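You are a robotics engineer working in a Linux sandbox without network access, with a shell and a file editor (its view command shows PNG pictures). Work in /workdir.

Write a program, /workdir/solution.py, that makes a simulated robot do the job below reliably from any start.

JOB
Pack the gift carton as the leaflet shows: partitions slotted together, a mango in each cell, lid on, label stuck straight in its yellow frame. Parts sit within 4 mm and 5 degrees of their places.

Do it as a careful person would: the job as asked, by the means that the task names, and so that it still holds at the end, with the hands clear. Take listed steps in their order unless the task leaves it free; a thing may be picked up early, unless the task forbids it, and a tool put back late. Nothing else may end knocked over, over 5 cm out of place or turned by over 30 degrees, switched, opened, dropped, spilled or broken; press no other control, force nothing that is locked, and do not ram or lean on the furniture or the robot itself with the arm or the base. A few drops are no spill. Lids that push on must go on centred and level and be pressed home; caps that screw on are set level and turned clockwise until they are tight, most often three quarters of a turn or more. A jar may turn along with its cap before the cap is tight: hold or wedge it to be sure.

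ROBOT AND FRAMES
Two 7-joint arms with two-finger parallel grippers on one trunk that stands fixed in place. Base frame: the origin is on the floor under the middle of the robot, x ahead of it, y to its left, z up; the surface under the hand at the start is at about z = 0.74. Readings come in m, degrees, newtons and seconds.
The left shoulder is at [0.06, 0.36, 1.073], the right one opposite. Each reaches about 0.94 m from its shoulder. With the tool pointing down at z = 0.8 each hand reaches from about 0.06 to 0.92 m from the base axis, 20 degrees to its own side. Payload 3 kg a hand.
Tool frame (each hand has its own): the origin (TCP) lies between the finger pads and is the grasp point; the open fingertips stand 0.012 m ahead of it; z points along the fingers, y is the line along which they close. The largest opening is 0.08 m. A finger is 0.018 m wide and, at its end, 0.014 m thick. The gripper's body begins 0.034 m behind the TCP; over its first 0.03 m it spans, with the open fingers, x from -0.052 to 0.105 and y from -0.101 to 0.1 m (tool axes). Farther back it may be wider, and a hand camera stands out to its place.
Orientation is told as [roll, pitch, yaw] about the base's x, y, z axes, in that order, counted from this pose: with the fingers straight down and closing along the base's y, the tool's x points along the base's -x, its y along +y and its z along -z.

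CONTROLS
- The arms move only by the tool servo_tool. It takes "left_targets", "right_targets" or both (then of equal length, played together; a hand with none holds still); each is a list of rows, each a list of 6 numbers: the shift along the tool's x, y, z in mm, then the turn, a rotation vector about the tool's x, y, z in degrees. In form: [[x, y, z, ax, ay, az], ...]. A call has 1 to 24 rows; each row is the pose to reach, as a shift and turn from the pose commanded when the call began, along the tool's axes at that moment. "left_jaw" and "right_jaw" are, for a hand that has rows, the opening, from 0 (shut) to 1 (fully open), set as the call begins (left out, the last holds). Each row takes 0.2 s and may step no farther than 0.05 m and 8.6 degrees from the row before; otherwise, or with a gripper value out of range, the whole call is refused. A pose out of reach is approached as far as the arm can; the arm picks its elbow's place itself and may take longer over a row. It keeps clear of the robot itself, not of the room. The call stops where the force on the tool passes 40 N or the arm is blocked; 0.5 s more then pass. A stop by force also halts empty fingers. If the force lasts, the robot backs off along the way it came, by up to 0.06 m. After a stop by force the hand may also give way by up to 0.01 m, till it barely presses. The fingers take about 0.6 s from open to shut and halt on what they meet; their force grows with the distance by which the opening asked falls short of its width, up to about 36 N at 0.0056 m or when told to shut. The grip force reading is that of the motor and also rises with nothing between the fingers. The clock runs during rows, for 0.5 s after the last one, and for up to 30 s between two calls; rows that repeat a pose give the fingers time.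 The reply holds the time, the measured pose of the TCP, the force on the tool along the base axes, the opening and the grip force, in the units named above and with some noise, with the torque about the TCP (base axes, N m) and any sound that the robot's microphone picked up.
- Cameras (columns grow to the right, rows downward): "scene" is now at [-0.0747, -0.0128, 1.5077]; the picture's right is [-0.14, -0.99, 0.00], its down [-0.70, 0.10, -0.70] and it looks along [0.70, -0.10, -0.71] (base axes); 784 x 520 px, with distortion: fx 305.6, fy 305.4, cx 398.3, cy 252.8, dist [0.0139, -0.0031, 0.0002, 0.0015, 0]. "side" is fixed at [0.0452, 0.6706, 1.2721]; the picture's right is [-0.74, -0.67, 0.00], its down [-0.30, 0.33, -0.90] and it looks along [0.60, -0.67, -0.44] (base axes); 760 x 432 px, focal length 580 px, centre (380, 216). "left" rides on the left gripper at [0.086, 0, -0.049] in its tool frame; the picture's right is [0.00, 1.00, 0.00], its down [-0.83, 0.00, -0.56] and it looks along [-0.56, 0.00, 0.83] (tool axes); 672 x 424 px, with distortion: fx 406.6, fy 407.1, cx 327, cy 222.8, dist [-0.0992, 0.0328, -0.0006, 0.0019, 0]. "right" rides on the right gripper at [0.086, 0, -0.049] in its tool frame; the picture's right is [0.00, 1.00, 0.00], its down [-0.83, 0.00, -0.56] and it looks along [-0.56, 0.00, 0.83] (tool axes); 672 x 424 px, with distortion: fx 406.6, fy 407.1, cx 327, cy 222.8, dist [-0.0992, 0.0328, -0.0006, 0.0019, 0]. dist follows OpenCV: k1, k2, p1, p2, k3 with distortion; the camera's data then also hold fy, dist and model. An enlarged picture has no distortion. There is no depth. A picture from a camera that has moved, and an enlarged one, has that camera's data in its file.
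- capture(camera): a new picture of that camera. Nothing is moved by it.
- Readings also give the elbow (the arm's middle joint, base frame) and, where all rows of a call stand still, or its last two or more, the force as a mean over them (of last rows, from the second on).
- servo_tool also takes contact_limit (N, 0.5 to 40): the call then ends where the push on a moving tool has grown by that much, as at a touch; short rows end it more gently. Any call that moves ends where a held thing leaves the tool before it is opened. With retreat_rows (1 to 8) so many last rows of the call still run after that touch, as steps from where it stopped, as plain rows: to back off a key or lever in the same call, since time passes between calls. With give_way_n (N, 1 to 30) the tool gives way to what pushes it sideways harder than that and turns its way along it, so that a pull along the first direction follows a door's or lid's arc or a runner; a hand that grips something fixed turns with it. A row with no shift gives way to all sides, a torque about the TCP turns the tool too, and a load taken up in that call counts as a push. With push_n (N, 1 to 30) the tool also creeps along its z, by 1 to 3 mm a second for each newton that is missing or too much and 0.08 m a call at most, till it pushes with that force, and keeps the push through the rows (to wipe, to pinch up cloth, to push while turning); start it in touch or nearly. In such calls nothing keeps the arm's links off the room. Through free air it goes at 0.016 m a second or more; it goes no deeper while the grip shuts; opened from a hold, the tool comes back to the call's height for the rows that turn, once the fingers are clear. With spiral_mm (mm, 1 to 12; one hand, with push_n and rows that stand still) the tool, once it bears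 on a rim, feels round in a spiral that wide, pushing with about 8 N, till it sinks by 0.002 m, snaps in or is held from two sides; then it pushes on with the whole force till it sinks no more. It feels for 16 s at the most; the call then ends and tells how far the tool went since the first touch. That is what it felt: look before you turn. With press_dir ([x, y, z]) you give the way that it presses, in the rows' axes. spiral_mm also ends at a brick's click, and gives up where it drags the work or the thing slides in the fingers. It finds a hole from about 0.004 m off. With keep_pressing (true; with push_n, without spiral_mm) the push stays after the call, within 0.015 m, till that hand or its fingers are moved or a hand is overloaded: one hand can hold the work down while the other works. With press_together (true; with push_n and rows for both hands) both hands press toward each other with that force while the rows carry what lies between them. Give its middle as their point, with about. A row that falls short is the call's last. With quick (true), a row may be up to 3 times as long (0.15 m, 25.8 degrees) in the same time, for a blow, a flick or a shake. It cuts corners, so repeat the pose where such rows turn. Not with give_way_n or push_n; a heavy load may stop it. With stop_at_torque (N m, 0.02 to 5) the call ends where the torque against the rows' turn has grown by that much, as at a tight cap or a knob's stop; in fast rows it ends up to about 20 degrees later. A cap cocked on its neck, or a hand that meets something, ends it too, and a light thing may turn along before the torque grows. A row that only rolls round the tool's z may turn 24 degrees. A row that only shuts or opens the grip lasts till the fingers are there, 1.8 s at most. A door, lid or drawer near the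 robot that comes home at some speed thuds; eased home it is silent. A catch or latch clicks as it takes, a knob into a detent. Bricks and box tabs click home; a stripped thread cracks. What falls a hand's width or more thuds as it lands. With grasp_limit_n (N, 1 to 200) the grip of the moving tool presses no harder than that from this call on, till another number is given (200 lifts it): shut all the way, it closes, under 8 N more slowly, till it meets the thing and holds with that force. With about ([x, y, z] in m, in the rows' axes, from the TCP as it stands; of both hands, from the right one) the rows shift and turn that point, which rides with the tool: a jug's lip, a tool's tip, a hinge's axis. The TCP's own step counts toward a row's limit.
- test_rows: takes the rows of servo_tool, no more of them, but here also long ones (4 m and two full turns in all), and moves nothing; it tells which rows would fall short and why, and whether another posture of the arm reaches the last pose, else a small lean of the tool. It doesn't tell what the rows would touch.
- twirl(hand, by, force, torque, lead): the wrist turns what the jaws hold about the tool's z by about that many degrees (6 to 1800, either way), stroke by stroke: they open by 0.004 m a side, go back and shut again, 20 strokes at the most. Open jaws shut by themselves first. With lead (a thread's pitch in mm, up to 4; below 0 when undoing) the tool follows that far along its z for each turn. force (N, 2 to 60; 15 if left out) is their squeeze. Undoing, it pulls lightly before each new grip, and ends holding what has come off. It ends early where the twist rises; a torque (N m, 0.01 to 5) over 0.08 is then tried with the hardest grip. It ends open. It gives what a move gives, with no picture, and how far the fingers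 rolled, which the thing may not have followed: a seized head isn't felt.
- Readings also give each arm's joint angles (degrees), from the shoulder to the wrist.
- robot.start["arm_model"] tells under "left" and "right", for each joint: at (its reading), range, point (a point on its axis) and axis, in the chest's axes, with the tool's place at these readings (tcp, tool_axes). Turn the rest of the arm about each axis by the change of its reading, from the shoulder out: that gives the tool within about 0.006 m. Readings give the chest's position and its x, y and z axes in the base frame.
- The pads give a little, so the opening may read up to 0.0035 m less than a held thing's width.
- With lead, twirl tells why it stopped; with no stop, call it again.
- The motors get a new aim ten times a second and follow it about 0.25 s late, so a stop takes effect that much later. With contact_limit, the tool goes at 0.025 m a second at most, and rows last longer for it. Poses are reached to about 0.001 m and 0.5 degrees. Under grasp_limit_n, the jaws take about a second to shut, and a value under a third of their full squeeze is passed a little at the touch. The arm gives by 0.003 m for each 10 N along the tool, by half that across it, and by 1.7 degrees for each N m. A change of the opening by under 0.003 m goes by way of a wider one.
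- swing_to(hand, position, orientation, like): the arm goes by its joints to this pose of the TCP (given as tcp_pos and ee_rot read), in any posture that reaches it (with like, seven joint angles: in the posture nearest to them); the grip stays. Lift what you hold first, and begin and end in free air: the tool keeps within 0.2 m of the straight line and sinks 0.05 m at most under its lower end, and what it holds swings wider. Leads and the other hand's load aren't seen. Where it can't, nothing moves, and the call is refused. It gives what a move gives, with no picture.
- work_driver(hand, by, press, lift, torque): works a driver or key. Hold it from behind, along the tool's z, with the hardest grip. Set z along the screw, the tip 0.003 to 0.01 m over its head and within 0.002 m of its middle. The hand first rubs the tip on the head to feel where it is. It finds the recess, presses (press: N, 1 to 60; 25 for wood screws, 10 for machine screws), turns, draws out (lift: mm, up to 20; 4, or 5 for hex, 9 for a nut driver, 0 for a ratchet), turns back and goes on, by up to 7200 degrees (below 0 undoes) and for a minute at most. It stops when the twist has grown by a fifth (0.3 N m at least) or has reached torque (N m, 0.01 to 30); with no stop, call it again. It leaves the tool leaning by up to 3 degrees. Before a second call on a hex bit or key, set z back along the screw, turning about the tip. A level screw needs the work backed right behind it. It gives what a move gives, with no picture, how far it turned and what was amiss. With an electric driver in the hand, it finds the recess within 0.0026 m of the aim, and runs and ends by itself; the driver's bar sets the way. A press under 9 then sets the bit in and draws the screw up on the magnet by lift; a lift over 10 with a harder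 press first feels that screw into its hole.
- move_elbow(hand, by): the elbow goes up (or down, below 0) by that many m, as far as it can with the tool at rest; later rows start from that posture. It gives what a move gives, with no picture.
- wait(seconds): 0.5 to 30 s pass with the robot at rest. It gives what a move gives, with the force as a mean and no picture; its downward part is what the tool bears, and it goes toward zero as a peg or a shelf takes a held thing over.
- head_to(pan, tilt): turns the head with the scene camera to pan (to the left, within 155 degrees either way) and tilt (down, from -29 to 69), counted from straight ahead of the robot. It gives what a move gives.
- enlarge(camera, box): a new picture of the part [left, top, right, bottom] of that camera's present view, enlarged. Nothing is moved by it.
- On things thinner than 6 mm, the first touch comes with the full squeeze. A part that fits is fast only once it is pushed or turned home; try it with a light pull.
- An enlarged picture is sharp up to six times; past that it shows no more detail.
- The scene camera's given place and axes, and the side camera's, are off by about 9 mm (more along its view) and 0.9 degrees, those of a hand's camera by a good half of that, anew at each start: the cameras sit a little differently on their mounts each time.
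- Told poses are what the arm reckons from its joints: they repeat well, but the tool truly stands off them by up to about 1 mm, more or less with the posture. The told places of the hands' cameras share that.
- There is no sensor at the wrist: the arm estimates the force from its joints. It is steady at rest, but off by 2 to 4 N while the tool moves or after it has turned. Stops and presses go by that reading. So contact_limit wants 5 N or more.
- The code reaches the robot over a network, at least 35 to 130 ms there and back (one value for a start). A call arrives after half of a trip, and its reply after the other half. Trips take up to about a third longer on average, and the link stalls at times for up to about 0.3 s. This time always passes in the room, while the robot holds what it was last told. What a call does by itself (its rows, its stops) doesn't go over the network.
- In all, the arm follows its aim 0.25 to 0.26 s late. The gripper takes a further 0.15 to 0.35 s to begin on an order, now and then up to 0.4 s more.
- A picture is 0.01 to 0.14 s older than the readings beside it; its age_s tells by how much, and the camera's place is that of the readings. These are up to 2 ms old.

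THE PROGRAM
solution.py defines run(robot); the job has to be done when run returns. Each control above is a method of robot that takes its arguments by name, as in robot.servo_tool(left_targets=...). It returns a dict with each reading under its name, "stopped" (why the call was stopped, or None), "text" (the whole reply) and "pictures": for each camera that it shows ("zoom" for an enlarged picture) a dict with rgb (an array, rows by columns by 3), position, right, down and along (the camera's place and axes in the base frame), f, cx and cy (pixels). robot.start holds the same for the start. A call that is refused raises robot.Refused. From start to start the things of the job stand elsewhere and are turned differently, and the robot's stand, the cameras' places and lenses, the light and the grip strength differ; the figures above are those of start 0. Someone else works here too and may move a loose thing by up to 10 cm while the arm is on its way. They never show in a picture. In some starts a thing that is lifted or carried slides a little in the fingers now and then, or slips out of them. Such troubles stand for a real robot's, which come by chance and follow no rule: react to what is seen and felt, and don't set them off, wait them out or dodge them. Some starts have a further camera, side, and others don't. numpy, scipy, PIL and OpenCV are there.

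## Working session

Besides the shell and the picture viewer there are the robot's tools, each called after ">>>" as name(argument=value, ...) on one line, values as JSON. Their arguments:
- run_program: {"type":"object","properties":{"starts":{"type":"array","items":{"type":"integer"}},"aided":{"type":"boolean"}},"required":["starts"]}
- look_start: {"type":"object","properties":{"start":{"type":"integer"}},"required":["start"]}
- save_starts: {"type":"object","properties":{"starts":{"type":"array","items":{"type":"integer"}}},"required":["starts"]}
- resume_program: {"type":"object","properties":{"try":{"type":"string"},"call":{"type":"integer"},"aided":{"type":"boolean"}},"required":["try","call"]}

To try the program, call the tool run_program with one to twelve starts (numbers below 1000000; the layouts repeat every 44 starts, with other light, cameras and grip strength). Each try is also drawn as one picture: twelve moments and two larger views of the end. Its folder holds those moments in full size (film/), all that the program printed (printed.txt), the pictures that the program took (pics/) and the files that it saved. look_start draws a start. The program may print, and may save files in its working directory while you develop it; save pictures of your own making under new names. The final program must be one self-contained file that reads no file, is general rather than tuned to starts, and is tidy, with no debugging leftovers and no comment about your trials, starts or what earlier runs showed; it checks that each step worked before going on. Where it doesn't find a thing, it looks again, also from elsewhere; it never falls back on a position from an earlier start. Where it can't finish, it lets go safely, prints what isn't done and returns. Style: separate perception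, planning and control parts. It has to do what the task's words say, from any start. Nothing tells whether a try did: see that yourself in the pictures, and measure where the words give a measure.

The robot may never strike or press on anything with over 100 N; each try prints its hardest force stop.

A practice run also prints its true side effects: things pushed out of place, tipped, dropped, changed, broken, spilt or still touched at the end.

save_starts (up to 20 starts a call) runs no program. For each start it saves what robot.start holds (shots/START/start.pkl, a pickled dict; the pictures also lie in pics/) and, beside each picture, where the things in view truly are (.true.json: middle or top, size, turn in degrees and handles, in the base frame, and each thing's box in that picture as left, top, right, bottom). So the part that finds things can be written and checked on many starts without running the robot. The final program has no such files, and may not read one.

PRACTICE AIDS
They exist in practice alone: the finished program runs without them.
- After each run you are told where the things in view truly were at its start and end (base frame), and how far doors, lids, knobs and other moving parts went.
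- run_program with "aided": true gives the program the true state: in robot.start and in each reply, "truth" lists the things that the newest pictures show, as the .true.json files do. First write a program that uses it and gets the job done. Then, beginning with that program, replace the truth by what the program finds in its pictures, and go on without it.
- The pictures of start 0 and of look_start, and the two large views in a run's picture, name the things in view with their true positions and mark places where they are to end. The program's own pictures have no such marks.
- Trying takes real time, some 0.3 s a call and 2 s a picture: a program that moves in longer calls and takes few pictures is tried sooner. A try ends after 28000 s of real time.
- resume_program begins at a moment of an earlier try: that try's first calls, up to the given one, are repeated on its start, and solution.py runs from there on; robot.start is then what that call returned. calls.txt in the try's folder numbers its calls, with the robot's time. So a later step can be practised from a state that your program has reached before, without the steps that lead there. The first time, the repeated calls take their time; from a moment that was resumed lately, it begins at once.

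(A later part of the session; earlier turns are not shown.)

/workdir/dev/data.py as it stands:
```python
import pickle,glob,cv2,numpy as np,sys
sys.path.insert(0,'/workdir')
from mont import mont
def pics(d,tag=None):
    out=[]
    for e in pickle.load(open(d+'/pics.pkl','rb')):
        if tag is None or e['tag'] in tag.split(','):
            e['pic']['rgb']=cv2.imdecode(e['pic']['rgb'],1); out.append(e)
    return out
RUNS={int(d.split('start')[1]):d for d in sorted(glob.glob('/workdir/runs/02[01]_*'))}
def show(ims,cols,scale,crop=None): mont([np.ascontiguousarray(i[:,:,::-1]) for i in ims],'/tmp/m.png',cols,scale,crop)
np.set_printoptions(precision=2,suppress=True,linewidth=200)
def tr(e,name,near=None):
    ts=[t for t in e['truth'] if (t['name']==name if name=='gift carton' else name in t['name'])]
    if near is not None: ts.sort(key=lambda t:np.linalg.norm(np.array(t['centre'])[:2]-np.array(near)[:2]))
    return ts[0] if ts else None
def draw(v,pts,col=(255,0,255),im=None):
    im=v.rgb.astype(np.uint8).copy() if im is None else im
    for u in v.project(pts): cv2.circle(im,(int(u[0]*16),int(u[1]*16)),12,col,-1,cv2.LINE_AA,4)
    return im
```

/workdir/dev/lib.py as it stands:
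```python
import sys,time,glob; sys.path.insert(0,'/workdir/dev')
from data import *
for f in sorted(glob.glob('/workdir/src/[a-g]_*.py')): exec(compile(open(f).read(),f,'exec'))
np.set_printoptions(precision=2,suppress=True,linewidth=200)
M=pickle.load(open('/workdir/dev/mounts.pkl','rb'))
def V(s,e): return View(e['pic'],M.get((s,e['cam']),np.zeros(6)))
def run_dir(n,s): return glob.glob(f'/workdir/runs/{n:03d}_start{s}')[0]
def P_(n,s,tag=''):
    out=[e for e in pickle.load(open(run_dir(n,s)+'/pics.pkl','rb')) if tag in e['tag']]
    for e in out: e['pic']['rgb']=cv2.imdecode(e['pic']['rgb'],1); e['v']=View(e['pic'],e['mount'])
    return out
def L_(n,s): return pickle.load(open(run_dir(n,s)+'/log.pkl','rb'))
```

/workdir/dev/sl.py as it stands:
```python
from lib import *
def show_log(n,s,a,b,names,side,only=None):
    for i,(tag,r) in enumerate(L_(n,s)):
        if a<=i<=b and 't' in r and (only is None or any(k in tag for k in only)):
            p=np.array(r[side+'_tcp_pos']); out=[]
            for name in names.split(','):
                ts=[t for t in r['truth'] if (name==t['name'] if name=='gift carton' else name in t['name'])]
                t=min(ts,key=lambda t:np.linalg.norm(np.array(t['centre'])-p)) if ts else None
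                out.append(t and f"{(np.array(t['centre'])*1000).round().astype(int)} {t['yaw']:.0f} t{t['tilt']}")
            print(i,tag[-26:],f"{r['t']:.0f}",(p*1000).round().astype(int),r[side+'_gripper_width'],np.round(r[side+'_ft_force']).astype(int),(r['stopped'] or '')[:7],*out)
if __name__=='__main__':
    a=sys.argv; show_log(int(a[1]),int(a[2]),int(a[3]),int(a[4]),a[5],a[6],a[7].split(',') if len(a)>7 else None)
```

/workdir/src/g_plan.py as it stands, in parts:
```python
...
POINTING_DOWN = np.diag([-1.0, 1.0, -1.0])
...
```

>>> run_program(starts=[112,117,147,118,146,109,150,149], aided=true)

```text
start 112: the program ran to its end; ended at 246 s after 153 calls; force stops 1, the hardest at 44 N; side effects: none; picture: runs/052_start112/film.png
truly, at the start (base frame, m): two-slot partition middle [0.695, 0.205, 0.774], turned 0.0 degrees; one-slot partition middle [0.695, 0.24, 0.774], turned 0.0 degrees; one-slot partition middle [0.695, 0.275, 0.774], turned 0.0 degrees; gift mango middle [0.585, 0.345, 0.773], turned 2.0 degrees; gift mango middle [0.586, 0.444, 0.773], turned 175.0 degrees; gift mango middle [0.7, 0.352, 0.772], turned -4.0 degrees; gift mango middle [0.703, 0.435, 0.773], turned 1.0 degrees; gift mango middle [0.821, 0.355, 0.773], turned -178.0 degrees; gift mango middle [0.82, 0.436, 0.773], turned -4.0 degrees; carton lid middle [0.603, -0.346, 0.773], turned -87.0 degrees; class label middle [0.847, -0.26, 0.808], turned -90.0 degrees; gift carton middle [0.695, 0.04, 0.779], turned -90.0 degrees; gift carton board middle [0.695, 0.04, 0.774], turned -90.0 degrees; gift carton leaflet middle [0.991, -0.016, 0.873], turned -91.0 degrees
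truly, at the end (base frame, m): two-slot partition middle [0.695, 0.205, 0.774], turned 0.0 degrees; one-slot partition middle [0.695, 0.24, 0.774], turned 0.0 degrees; one-slot partition middle [0.695, 0.275, 0.774], turned 0.0 degrees; gift mango middle [0.585, 0.345, 0.773], turned 2.0 degrees; gift mango middle [0.586, 0.444, 0.773], turned 175.0 degrees; gift mango middle [0.7, 0.352, 0.772], turned -4.0 degrees; gift mango middle [0.703, 0.435, 0.773], turned 1.0 degrees; gift mango middle [0.821, 0.355, 0.773], turned -178.0 degrees; gift mango middle [0.82, 0.436, 0.773], turned -4.0 degrees; carton lid middle [0.698, 0.046, 0.81], turned -89.0 degrees; class label middle [0.85, -0.287, 0.808], turned -79.0 degrees; folded orange t-shirt middle [0.693, 0.658, 0.769], turned -89.0 degrees; folded orange t-shirt middle [0.687, 0.663, 0.75], turned -91.0 degrees
lid: it slipped out of the fingers
label: the right arm fell short
pinch 1 15 [64.1 -0.1  2.7]
(-1.5, 3.2, -0.0) (-1.5, 3.3, -0.0) (-1.4, 3.2, -0.5) (-2.5, 3.1, 1.5) label: the right arm was stopped: stopped in row 2 (right hand): the force on the tool passed its limit at 44 N (the readings are from after the stop); the commanded pose is now the measured one

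start 117: the program ran to its end; ended at 150 s after 89 calls; force stops 0; side effects: none; picture: runs/052_start117/film.png
truly, at the start (base frame, m): two-slot partition middle [0.695, 0.205, 0.774], turned 0.0 degrees; one-slot partition middle [0.695, 0.24, 0.774], turned 0.0 degrees; one-slot partition middle [0.695, 0.275, 0.774], turned 0.0 degrees; gift mango middle [0.585, 0.345, 0.773], turned 2.0 degrees; gift mango middle [0.586, 0.444, 0.773], turned 175.0 degrees; gift mango middle [0.7, 0.352, 0.772], turned -4.0 degrees; gift mango middle [0.703, 0.435, 0.773], turned 1.0 degrees; gift mango middle [0.821, 0.355, 0.773], turned -178.0 degrees; gift mango middle [0.82, 0.436, 0.773], turned -4.0 degrees; carton lid middle [0.635, -0.283, 0.774], turned 89.0 degrees; class label middle [0.847, -0.26, 0.808], turned -90.0 degrees; gift carton middle [0.695, 0.04, 0.779], turned -90.0 degrees; gift carton board middle [0.695, 0.04, 0.774], turned -90.0 degrees; folded orange t-shirt middle [0.693, 0.658, 0.769], turned -89.0 degrees; folded orange t-shirt middle [0.687, 0.663, 0.75], turned -91.0 degrees; gift carton leaflet middle [0.985, 0.04, 0.873], turned -90.0 degrees
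truly, at the end (base frame, m): two-slot partition middle [0.695, 0.205, 0.774], turned 0.0 degrees; one-slot partition middle [0.695, 0.24, 0.774], turned 0.0 degrees; one-slot partition middle [0.695, 0.275, 0.774], turned 0.0 degrees; gift mango middle [0.585, 0.346, 0.773], turned 2.0 degrees; gift mango middle [0.586, 0.444, 0.773], turned 175.0 degrees; gift mango middle [0.7, 0.353, 0.772], turned -4.0 degrees; gift mango middle [0.703, 0.436, 0.773], turned 1.0 degrees; gift mango middle [0.821, 0.355, 0.773], turned -178.0 degrees; gift mango middle [0.82, 0.436, 0.773], turned -4.0 degrees; carton lid middle [0.694, 0.042, 0.81], turned -89.0 degrees; class label middle [0.847, -0.26, 0.808], turned -90.0 degrees; folded orange t-shirt middle [0.693, 0.658, 0.769], turned -89.0 degrees; folded orange t-shirt middle [0.687, 0.663, 0.75], turned -91.0 degrees
label: the right arm fell short
label: the right arm fell short

start 147: the program ran to its end; ended at 180 s after 125 calls; force stops 0; side effects: none; picture: runs/052_start147/film.png
truly, at the start (base frame, m): two-slot partition middle [0.645, 0.005, 0.774], turned 0.0 degrees; one-slot partition middle [0.645, 0.04, 0.774], turned 0.0 degrees; one-slot partition middle [0.645, 0.075, 0.774], turned 0.0 degrees; gift mango middle [0.535, 0.145, 0.773], turned 2.0 degrees; gift mango middle [0.536, 0.244, 0.773], turned 175.0 degrees; gift mango middle [0.65, 0.152, 0.772], turned -4.0 degrees; gift mango middle [0.653, 0.235, 0.773], turned 1.0 degrees; gift mango middle [0.771, 0.154, 0.773], turned -178.0 degrees; gift mango middle [0.77, 0.235, 0.773], turned -4.0 degrees; carton lid middle [0.596, -0.505, 0.774], turned -101.0 degrees; class label middle [0.797, -0.46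, 0.808], turned -90.0 degrees; gift carton middle [0.645, -0.16, 0.779], turned -90.0 degrees; gift carton board middle [0.645, -0.16, 0.774], turned -90.0 degrees; folded orange t-shirt middle [0.644, 0.457, 0.769], turned -89.0 degrees; folded orange t-shirt middle [0.638, 0.463, 0.75], turned -91.0 degrees; gift carton leaflet middle [0.941, -0.145, 0.873], turned -91.0 degrees
truly, at the end (base frame, m): two-slot partition middle [0.645, 0.005, 0.774], turned 0.0 degrees; one-slot partition middle [0.645, 0.04, 0.774], turned 0.0 degrees; one-slot partition middle [0.645, 0.075, 0.774], turned 0.0 degrees; gift mango middle [0.535, 0.145, 0.773], turned 2.0 degrees; gift mango middle [0.536, 0.244, 0.773], turned 175.0 degrees; gift mango middle [0.65, 0.152, 0.772], turned -4.0 degrees; gift mango middle [0.653, 0.235, 0.773], turned 1.0 degrees; gift mango middle [0.771, 0.154, 0.773], turned -178.0 degrees; gift mango middle [0.77, 0.235, 0.773], turned -4.0 degrees; carton lid middle [0.646, -0.162, 0.81], turned -90.0 degrees; class label middle [0.581, -0.162, 0.813], turned -92.0 degrees; gift carton middle [0.645, -0.161, 0.779], turned -90.0 degrees; gift carton board middle [0.645, -0.16, 0.774], turned -90.0 degrees; folded orange t-shirt middle [0.644, 0.457, 0.769], turned -89.0 degrees; folded orange t-shirt middle [0.638, 0.463, 0.75], turned -91.0 degrees; gift carton leaflet middle [0.941, -0.145, 0.873], turned -91.0 degrees
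pinch 1 0 [59.1  0.4 -0.1]
(-1.9, 1.8, 1.0) (-0.8, 1.8, 0.5) (-1.1, 1.8, 0.5) (0.4, -0.4, -1.0) The label is 1.1 mm and 1.6 degrees off its place.

start 118: the program ran to its end; ended at 234 s after 163 calls; force stops 0; side effects: none; picture: runs/052_start118/film.png
truly, at the start (base frame, m): two-slot partition middle [0.695, 0.055, 0.774], turned 0.0 degrees; one-slot partition middle [0.695, 0.09, 0.774], turned 0.0 degrees; one-slot partition middle [0.695, 0.125, 0.774], turned 0.0 degrees; gift mango middle [0.585, 0.195, 0.773], turned 2.0 degrees; gift mango middle [0.586, 0.294, 0.773], turned 175.0 degrees; gift mango middle [0.7, 0.202, 0.772], turned -4.0 degrees; gift mango middle [0.703, 0.285, 0.773], turned 1.0 degrees; gift mango middle [0.821, 0.204, 0.773], turned -178.0 degrees; gift mango middle [0.82, 0.285, 0.773], turned -4.0 degrees; carton lid middle [0.637, -0.456, 0.774], turned 10.0 degrees; class label middle [0.847, -0.41, 0.808], turned -90.0 degrees; gift carton middle [0.695, -0.11, 0.779], turned -90.0 degrees; gift carton board middle [0.695, -0.11, 0.774], turned -90.0 degrees; folded orange t-shirt middle [0.694, 0.507, 0.769], turned -89.0 degrees; folded orange t-shirt middle [0.688, 0.513, 0.75], turned -91.0 degrees
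truly, at the end (base frame, m): two-slot partition middle [0.695, 0.055, 0.774], turned 0.0 degrees; one-slot partition middle [0.695, 0.09, 0.774], turned 0.0 degrees; one-slot partition middle [0.695, 0.125, 0.774], turned 0.0 degrees; gift mango middle [0.585, 0.195, 0.773], turned 2.0 degrees; gift mango middle [0.586, 0.294, 0.773], turned 175.0 degrees; gift mango middle [0.7, 0.202, 0.772], turned -4.0 degrees; gift mango middle [0.703, 0.285, 0.773], turned 1.0 degrees; gift mango middle [0.821, 0.204, 0.773], turned -178.0 degrees; gift mango middle [0.82, 0.285, 0.773], turned -4.0 degrees; carton lid middle [0.693, -0.099, 0.81], turned -91.0 degrees; class label middle [0.628, -0.098, 0.813], turned -91.0 degrees; folded orange t-shirt middle [0.694, 0.507, 0.769], turned -89.0 degrees; folded orange t-shirt middle [0.688, 0.513, 0.75], turned -91.0 degrees
pinch 1 5 [50.9  1.1  4.6]
(0.8, -2.8, -0.5) (0.2, -2.9, 0.5) (0.5, -3.0, 0.0) (0.2, -2.9, 0.5) (0.2, -2.9, 0.5) (1.1, -0.6, -0.5) The label is 8.0 mm and 0.1 degrees off its place.
label: it is not straight in its frame
The label is 8.0 mm and 0.2 degrees off its place.
label: it is not straight in its frame

start 146: the program ran to its end; ended at 174 s after 121 calls; force stops 0; side effects: none; picture: runs/052_start146/film.png
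truly, at the start (base frame, m): two-slot partition middle [0.645, 0.205, 0.774], turned 0.0 degrees; one-slot partition middle [0.645, 0.24, 0.774], turned 0.0 degrees; one-slot partition middle [0.645, 0.275, 0.774], turned 0.0 degrees; gift mango middle [0.535, 0.345, 0.773], turned 2.0 degrees; gift mango middle [0.536, 0.444, 0.773], turned 175.0 degrees; gift mango middle [0.65, 0.352, 0.772], turned -4.0 degrees; gift mango middle [0.653, 0.435, 0.773], turned 1.0 degrees; gift mango middle [0.771, 0.355, 0.773], turned -178.0 degrees; gift mango middle [0.77, 0.436, 0.773], turned -4.0 degrees; carton lid middle [0.64, -0.338, 0.774], turned -3.0 degrees; class label middle [0.797, -0.26, 0.808], turned -90.0 degrees; gift carton middle [0.645, 0.04, 0.779], turned -90.0 degrees; gift carton board middle [0.645, 0.04, 0.774], turned -90.0 degrees; gift carton leaflet middle [0.935, 0.04, 0.873], turned -90.0 degrees; folded orange t-shirt middle [0.643, 0.658, 0.769], turned -89.0 degrees
truly, at the end (base frame, m): two-slot partition middle [0.645, 0.205, 0.774], turned 0.0 degrees; one-slot partition middle [0.645, 0.24, 0.774], turned 0.0 degrees; one-slot partition middle [0.645, 0.275, 0.774], turned 0.0 degrees; gift mango middle [0.535, 0.345, 0.773], turned 2.0 degrees; gift mango middle [0.536, 0.444, 0.773], turned 175.0 degrees; gift mango middle [0.65, 0.352, 0.772], turned -4.0 degrees; gift mango middle [0.653, 0.435, 0.773], turned 1.0 degrees; gift mango middle [0.771, 0.355, 0.773], turned -178.0 degrees; gift mango middle [0.77, 0.436, 0.773], turned -4.0 degrees; carton lid middle [0.643, 0.044, 0.81], turned -90.0 degrees; class label middle [0.577, 0.043, 0.813], turned -90.0 degrees; gift carton middle [0.644, 0.042, 0.779], turned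 -90.0 degrees; gift carton board middle [0.645, 0.04, 0.774], turned -90.0 degrees; folded orange t-shirt middle [0.643, 0.658, 0.769], turned -89.0 degrees; gift carton leaflet middle [0.935, 0.04, 0.873], turned -90.0 degrees; folded orange t-shirt middle [0.637, 0.663, 0.75], turned -91.0 degrees
pinch 1 3 [54.8  0.4  3.5]
(1.8, -2.1, -0.5) (0.0, -1.0, -0.0) The label is 1.0 mm and 0.0 degrees off its place.

start 109: the program ran to its end; ended at 211 s after 145 calls; force stops 0; side effects: none; picture: runs/052_start109/film.png
truly, at the start (base frame, m): two-slot partition middle [0.695, 0.105, 0.774], turned 0.0 degrees; one-slot partition middle [0.695, 0.14, 0.774], turned 0.0 degrees; one-slot partition middle [0.695, 0.175, 0.774], turned 0.0 degrees; gift mango middle [0.585, 0.245, 0.773], turned 2.0 degrees; gift mango middle [0.586, 0.344, 0.773], turned 175.0 degrees; gift mango middle [0.7, 0.252, 0.772], turned -4.0 degrees; gift mango middle [0.703, 0.335, 0.773], turned 1.0 degrees; gift mango middle [0.821, 0.254, 0.773], turned -178.0 degrees; gift mango middle [0.82, 0.335, 0.773], turned -4.0 degrees; carton lid middle [0.567, -0.373, 0.774], turned -131.0 degrees; class label middle [0.847, -0.36, 0.808], turned -90.0 degrees; gift carton middle [0.695, -0.06, 0.779], turned -90.0 degrees; gift carton board middle [0.695, -0.06, 0.774], turned -90.0 degrees; gift carton leaflet middle [0.985, -0.06, 0.873], turned -90.0 degrees
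truly, at the end (base frame, m): two-slot partition middle [0.695, 0.105, 0.774], turned 0.0 degrees; one-slot partition middle [0.695, 0.14, 0.774], turned 0.0 degrees; one-slot partition middle [0.695, 0.175, 0.774], turned 0.0 degrees; gift mango middle [0.585, 0.245, 0.773], turned 2.0 degrees; gift mango middle [0.586, 0.344, 0.773], turned 175.0 degrees; gift mango middle [0.7, 0.252, 0.772], turned -4.0 degrees; gift mango middle [0.703, 0.335, 0.773], turned 1.0 degrees; gift mango middle [0.821, 0.254, 0.773], turned -178.0 degrees; gift mango middle [0.82, 0.335, 0.773], turned -4.0 degrees; carton lid middle [0.696, -0.056, 0.81], turned -92.0 degrees; class label middle [0.629, -0.056, 0.813], turned -93.0 degrees; gift carton middle [0.695, -0.056, 0.779], turned -92.0 degrees; gift carton board middle [0.695, -0.06, 0.774], turned -90.0 degrees; folded orange t-shirt middle [0.694, 0.557, 0.769], turned -89.0 degrees; gift carton leaflet middle [0.985, -0.06, 0.873], turned -90.0 degrees; folded orange t-shirt middle [0.688, 0.563, 0.75], turned -91.0 degrees
lid: it slipped out of the fingers
pinch 1 7 [58.4 -1.4  2. ]
(-1.6, 0.1, 1.0) (-1.6, 0.1, 1.0) (-2.2, 0.1, 1.5) (-0.9, 0.2, -0.5) The label is 2.9 mm and 1.1 degrees off its place.

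start 150: the program ran to its end; ended at 147 s after 89 calls; force stops 0; side effects: none; picture: runs/052_start150/film.png
truly, at the start (base frame, m): two-slot partition middle [0.695, 0.155, 0.774], turned 0.0 degrees; one-slot partition middle [0.695, 0.19, 0.774], turned 0.0 degrees; one-slot partition middle [0.695, 0.225, 0.774], turned 0.0 degrees; gift mango middle [0.585, 0.295, 0.773], turned 2.0 degrees; gift mango middle [0.586, 0.394, 0.773], turned 175.0 degrees; gift mango middle [0.7, 0.302, 0.772], turned -4.0 degrees; gift mango middle [0.703, 0.385, 0.773], turned 1.0 degrees; gift mango middle [0.821, 0.304, 0.773], turned -178.0 degrees; gift mango middle [0.82, 0.385, 0.773], turned -4.0 degrees; carton lid middle [0.681, -0.311, 0.774], turned 91.0 degrees; class label middle [0.847, -0.31, 0.808], turned -90.0 degrees; gift carton middle [0.695, -0.01, 0.779], turned -90.0 degrees; gift carton board middle [0.695, -0.01, 0.774], turned -90.0 degrees; folded orange t-shirt middle [0.694, 0.607, 0.769], turned -89.0 degrees; folded orange t-shirt middle [0.688, 0.613, 0.75], turned -91.0 degrees; gift carton leaflet middle [0.985, -0.01, 0.873], turned -90.0 degrees
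truly, at the end (base frame, m): two-slot partition middle [0.695, 0.155, 0.774], turned 0.0 degrees; one-slot partition middle [0.695, 0.19, 0.774], turned 0.0 degrees; one-slot partition middle [0.695, 0.225, 0.774], turned 0.0 degrees; gift mango middle [0.585, 0.295, 0.773], turned 2.0 degrees; gift mango middle [0.586, 0.394, 0.773], turned 175.0 degrees; gift mango middle [0.7, 0.302, 0.772], turned -4.0 degrees; gift mango middle [0.703, 0.385, 0.773], turned 1.0 degrees; gift mango middle [0.821, 0.304, 0.773], turned -178.0 degrees; gift mango middle [0.82, 0.385, 0.773], turned -4.0 degrees; carton lid middle [0.695, -0.008, 0.81], turned -89.0 degrees; class label middle [0.847, -0.31, 0.808], turned -90.0 degrees; folded orange t-shirt middle [0.694, 0.607, 0.769], turned -89.0 degrees; folded orange t-shirt middle [0.688, 0.613, 0.75], turned -91.0 degrees
label: the right arm fell short
label: the right arm fell short

start 149: the program ran to its end; ended at 172 s after 121 calls; force stops 0; side effects: none; picture: runs/052_start149/film.png
truly, at the start (base frame, m): two-slot partition middle [0.645, 0.005, 0.774], turned 0.0 degrees; one-slot partition middle [0.645, 0.04, 0.774], turned 0.0 degrees; one-slot partition middle [0.645, 0.075, 0.774], turned 0.0 degrees; gift mango middle [0.535, 0.145, 0.773], turned 2.0 degrees; gift mango middle [0.536, 0.244, 0.773], turned 175.0 degrees; gift mango middle [0.65, 0.152, 0.772], turned -4.0 degrees; gift mango middle [0.653, 0.235, 0.773], turned 1.0 degrees; gift mango middle [0.771, 0.154, 0.773], turned -178.0 degrees; gift mango middle [0.77, 0.235, 0.773], turned -4.0 degrees; carton lid middle [0.519, -0.509, 0.773], turned -119.0 degrees; class label middle [0.797, -0.46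, 0.808], turned -90.0 degrees; gift carton middle [0.645, -0.16, 0.779], turned -90.0 degrees; gift carton board middle [0.645, -0.16, 0.774], turned -90.0 degrees; folded orange t-shirt middle [0.644, 0.457, 0.769], turned -89.0 degrees; folded orange t-shirt middle [0.638, 0.463, 0.75], turned -91.0 degrees
truly, at the end (base frame, m): two-slot partition middle [0.645, 0.005, 0.774], turned 0.0 degrees; one-slot partition middle [0.645, 0.04, 0.774], turned 0.0 degrees; one-slot partition middle [0.645, 0.075, 0.774], turned 0.0 degrees; gift mango middle [0.535, 0.145, 0.773], turned 2.0 degrees; gift mango middle [0.536, 0.244, 0.773], turned 175.0 degrees; gift mango middle [0.65, 0.152, 0.772], turned -4.0 degrees; gift mango middle [0.653, 0.235, 0.773], turned 1.0 degrees; gift mango middle [0.771, 0.154, 0.773], turned -178.0 degrees; gift mango middle [0.77, 0.235, 0.773], turned -4.0 degrees; carton lid middle [0.646, -0.157, 0.81], turned -90.0 degrees; class label middle [0.579, -0.156, 0.813], turned -91.0 degrees; gift carton middle [0.645, -0.158, 0.779], turned -90.0 degrees; gift carton board middle [0.645, -0.16, 0.774], turned -90.0 degrees; folded orange t-shirt middle [0.644, 0.457, 0.769], turned -89.0 degrees; folded orange t-shirt middle [0.638, 0.463, 0.75], turned -91.0 degrees; gift carton leaflet middle [0.948, -0.184, 0.873], turned -90.0 degrees
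pinch 1 0 [58.5 -0.4 -0.4]
(-1.0, 1.3, 0.0) (-0.4, 0.7, -0.5) The label is 0.8 mm and 0.4 degrees off its place.
```

```bash
cd /workdir/dev; python sl.py 52 117 0 2000 "label" right take_label/go,take_label/settle | head -6;  python sl.py 52 150 0 2000 "label" right take_label/go,take_label/settle | head -3; echo; python sl.py 52 112 0 2000 "label,lid" right take_label,lay_label,let_go | tail -34 | cut -c1-140; echo;  python sl.py 52 118 0 2000 "label,lid" right lay_label | cut -c1-140
```

```text
67 /stick_label/take_label/go 115 [ 844 -228  863] 0.0346 [-4 -2  2]  [ 847 -260  808] -90 t0
68 label/take_label/settle/go 116 [ 846 -228  820] 0.0346 [-2 -7 16]  [ 847 -260  808] -90 t0
69 label/take_label/settle/go 117 [ 847 -228  818] 0.0346 [ -8 -11  26]  [ 847 -260  808] -90 t0
82 /stick_label/take_label/go 139 [ 844 -228  864] 0.0346 [ 0 -2  2]  [ 847 -260  808] -90 t0
83 label/take_label/settle/go 141 [ 846 -228  818] 0.0346 [-2 -7 10]  [ 847 -260  808] -90 t0
84 label/take_label/settle/go 142 [ 846 -228  818] 0.0346 [ 0 -9 20]  [ 847 -260  808] -90 t0
67 /stick_label/take_label/go 111 [ 846 -278  863] 0.0345 [1 0 6]  [ 847 -310  808] -90 t0
68 label/take_label/settle/go 113 [ 848 -278  819] 0.0345 [ 1 -3 18]  [ 847 -310  808] -90 t0
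69 label/take_label/settle/go 114 [ 849 -277  819] 0.0345 [ 0 -6 28]  [ 847 -310  808] -90 t0

105 label/take_label/settle/go 169 [ 845 -227  818] 0.0344 [2 2 7]  [ 847 -260  808] -90 t0 [695  41 810] -90 t0
106 label/take_label/settle/go 170 [ 846 -226  818] 0.0344 [ 1 -3 16]  [ 847 -260  808] -90 t0 [695  42 810] -90 t0
107 _main/let_go/release 171 [ 846 -226  818] 0.0462 [ 2 -2 15]  [ 847 -260  808] -90 t0 [695  42 810] -89 t0
108 _main/let_go/rise/go 173 [ 840 -216  934] 0.0462 [ 4  5 -3]  [ 847 -260  808] -90 t0 [695  42 810] -89 t0
115 _stand/look/travel/rise/go 185 [613  80 945] 0.0462 [ 2  3 -4]  [ 847 -260  808] -90 t0 [695  42 810] -89 t0
116 ok_at_stand/look/travel/go 188 [ 832 -240  946] 0.0462 [ 2  0 -2]  [ 847 -260  808] -90 t0 [695  42 810] -89 t0
117 ok_at_stand/look/travel/go 189 [ 832 -241  933] 0.0462 [ 3  1 -2]  [ 847 -260  808] -90 t0 [695  42 810] -89 t0
119 /stick_label/take_label/go 192 [ 843 -226  863] 0.0344 [ 5  6 -2]  [ 847 -260  808] -90 t0 [695  42 810] -89 t0
120 label/take_label/settle/go 193 [ 842 -227  813] 0.0344 [ 5  5 -3]  [ 847 -260  808] -90 t0 [695  44 810] -89 t0
121 label/take_label/settle/go 194 [ 843 -227  813] 0.0344 [ 5  5 -5]  [ 847 -260  808] -90 t0 [695  44 810] -89 t0
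122 ain/stick_label/take_label 197 [ 843 -245  830] 0.0344 [ 5  5 -4]  [ 847 -262  815] -90 t0 [695  44 810] -89 t0
123 tick_label/take_label/shut 198 [ 843 -245  830] 0.0004 [ 4  7 -2]  [ 852 -282  818] -81 t7 [695  44 810] -89 t0
124 /stick_label/take_label/go 201 [ 844 -265  880] 0.0004 [ 6  6 -5]  [ 853 -295  854] -74 t43 [695  44 810] -89 t0
125 k_label/take_label/rise/go 202 [ 843 -265  944] 0.0004 [ 2  6 -4]  [ 852 -295  918] -73 t43 [695  44 810] -89 t0
126 l/take_label/show_label/go 206 [ 629   41 1004] 0.0004 [ 1  1 -1]  [628  74 979] 93 t141 [695  44 810] -89 t0
127 /show_label/look/travel/go 209 [ 629   40 1004] 0.0004 [-1 -1 -1]  [628  74 979] 93 t142 [695  44 810] -89 t0
129 /show_label/park/travel/go 212 [ 628   41 1004] 0.0004 [0 0 1]  [627  74 979] 93 t142 [695  44 810] -89 t0
130 take_label/show_label/park 213 [ 628   41 1004] 0.0004 [0 0 1]  [628  74 979] 93 t142 [695  44 810] -89 t0
131 ok_at_frame/look/travel/go 216 [612  81 945] 0.0004 [ 4  0 -3]  [611  81 903] 176 t90 [695  44 810] -89 t0
132 ok_at_frame/look/travel/go 217 [614  80 936] 0.0004 [ 2  2 -1]  [612  80 894] 177 t90 [695  44 810] -89 t0
134 n/stick_label/lay_label/go 219 [627  37 965] 0.0004 [ 4  3 -4]  [627  20 927] -89 t67 [695  44 810] -89 t0
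135 _label/lay_label/settle/go 220 [627  38 892] 0.0004 [ 3  4 -4]  [627  20 853] -89 t67 [695  44 810] -89 t0
136 _label/lay_label/settle/go 222 [627  38 892] 0.0004 [ 4  3 -4]  [627  20 853] -90 t67 [695  44 810] -89 t0
137 main/stick_label/lay_label 224 [627  60 844] 0.0004 [-1 -1  9]  [628  36 825] -89 t0 [695  45 810] -89 t0
139 main/stick_label/lay_label 226 [627  60 843] 0.0004 [-2  0 16]  [628  37 824] -89 t0 [695  45 810] -89 t0
141 main/stick_label/lay_label 227 [628  59 843] 0.0004 [-6  6 23]  [628  36 824] -89 t0 [696  45 810] -89 t0
143 main/stick_label/lay_label 228 [629  56 842] 0.0007 [-10  10  29]  [629  36 824] -89 t0 [696  45 810] -89 t0
145 main/stick_label/lay_label 230 [631  50 843] 0.0004 [-2  2  5] stopped [631  27 825] -90 t1 [698  34 810] -89 t0
146 _down/lower/travel/rise/go 231 [630  51 941] 0.0004 [ 2  3 -2]  [630  51 900] -38 t90 [698  46 810] -89 t0
147 o/set_down/lower/travel/go 234 [ 844 -245  945] 0.0004 [ 6  5 -4]  [ 852 -276  917] -72 t43 [698  46 810] -89 t0
148 o/set_down/lower/travel/go 235 [ 844 -244  879] 0.0004 [ 6  6 -4]  [ 852 -275  852] -72 t43 [698  46 810] -89 t0
149 let_go/set_down/lower/feel 238 [ 843 -245  828] 0.0004 [0 0 0] stopped [ 850 -282  817] -80 t7 [698  46 810] -89 t0
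150 in/let_go/set_down/release 240 [ 843 -246  828] 0.0163 [ 0 -1 -1]  [ 850 -282  812] -79 t10 [698  46 810] -89 t0
151 in/let_go/set_down/rise/go 241 [ 843 -245  945] 0.0163 [ 0 -1  2]  [ 850 -287  808] -79 t0 [698  46 810] -89 t0

77 ok_at_frame/look/travel/go 134 [ 615 -107  945] 0.0005 [-3 -3  1]  [ 613 -108  916] -175 t90 [ 695 -108  810] -90 t0
78 ok_at_frame/look/travel/go 135 [ 614 -108  938] 0.0005 [-2 -4  0]  [ 612 -108  909] -176 t90 [ 695 -108  810] -90 t0
80 n/stick_label/lay_label/go 137 [ 629 -117  952] 0.0004 [-3 -2  1]  [ 629 -129  925] -90 t67 [ 695 -108  810] -90 t0
81 _label/lay_label/settle/go 139 [ 628 -118  880] 0.0005 [-1 -1  2]  [ 629 -129  853] -89 t67 [ 695 -108  810] -90 t0
82 _label/lay_label/settle/go 140 [ 629 -117  880] 0.0005 [-2 -1  2]  [ 629 -128  853] -89 t67 [ 695 -108  810] -90 t0
83 main/stick_label/lay_label 143 [ 629 -100  835] 0.0005 [-2 -2  1]  [ 629 -124  827] -90 t11 [ 695 -109  810] -90 t0
85 main/stick_label/lay_label 144 [628 -98 836] 0.0005 [-3 -4 -2]  [ 628 -121  827] -90 t11 [ 694 -107  811] -90 t0
87 main/stick_label/lay_label 145 [628 -96 836] 0.0005 [-1 -4  1]  [ 628 -119  827] -90 t12 [ 693 -105  811] -90 t0
89 main/stick_label/lay_label 146 [628 -92 835] 0.0005 [-2 -4  0]  [ 628 -116  827] -90 t10 [ 694 -101  810] -90 t0
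91 main/stick_label/lay_label 148 [627 -91 836] 0.0005 [-1 -4  1]  [ 628 -115  828] -90 t13 [ 693 -101  810] -91 t0
93 main/stick_label/lay_label 149 [628 -88 836] 0.0005 [-1 -2  0]  [ 628 -111  828] -91 t12 [ 693 -100  810] -91 t0
95 ck_label/lay_label/release 151 [628 -88 836] 0.0049 [ 0 -2  0]  [ 628 -110  830] -91 t25 [ 693 -100  810] -91 t0
96 main/stick_label/lay_label 152 [627 -83 836] 0.011 [-3 -3 -1]  [ 627 -105  828] -91 t24 [693 -99 810] -91 t0
97 main/stick_label/lay_label 153 [628 -80 837] 0.0169 [-3 -2  0]  [ 627 -102  826] -91 t17 [693 -99 810] -91 t0
98 main/stick_label/lay_label 154 [627 -77 834] 0.0229 [-1 -3  1]  [627 -99 821] -91 t8 [693 -99 810] -91 t0
99 main/stick_label/lay_label 155 [627 -74 831] 0.0279 [-4 -2  0]  [627 -98 813] -91 t1 [693 -99 810] -91 t0
100 main/stick_label/lay_label 157 [628 -71 827] 0.0338 [-2 -3  0]  [627 -98 813] -91 t0 [693 -99 810] -91 t0
101 n/stick_label/lay_label/go 159 [628 -71 857] 0.0338 [-2 -2  0]  [627 -98 813] -91 t0 [693 -99 810] -91 t0
```

```bash
cd /workdir/dev; python - <<'E'
from lib import *
A=P_(52,112,'stick_label'); B=P_(52,118,'stick_label'); C=P_(52,109,'stick_label')
for e in A: print(e['call'],e['tag'][-30:],Rotation.from_matrix(e['R']@POINTING_DOWN).as_euler('xyz',degrees=True).round(1))
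show([e['pic']['rgb'] for e in [x for x in A if 'show' in x['tag']]+[x for x in A if 'lay_label' in x['tag']][:5:2]+B[-3:-2]+C[-1:]],3,.7)
E
```

```text
97 _label/look_at_frame/look/view [ 0.1  0.1 -0. ]
100 el/take_label/search/look/view [-0.3  0.   0. ]
103 _label/look_at_stand/look/view [-0.3  0.   0.5]
114 _label/look_at_frame/look/view [ 0.2 -0.3 -0. ]
118 _label/look_at_stand/look/view [-0.2  0.1  0.4]
128 ake_label/show_label/look/view [ -0.1   0.  -90. ]
133 _label/look_at_frame/look/view [0.2 0.1 0.5]
138 ain/stick_label/lay_label/view [ 0.4 -2.9  0.6]
140 ain/stick_label/lay_label/view [ 0.  -3.   0.6]
142 ain/stick_label/lay_label/view [ 0.7 -2.9  0.8]
144 ain/stick_label/lay_label/view [ 0.6 -2.4  1.2]
```

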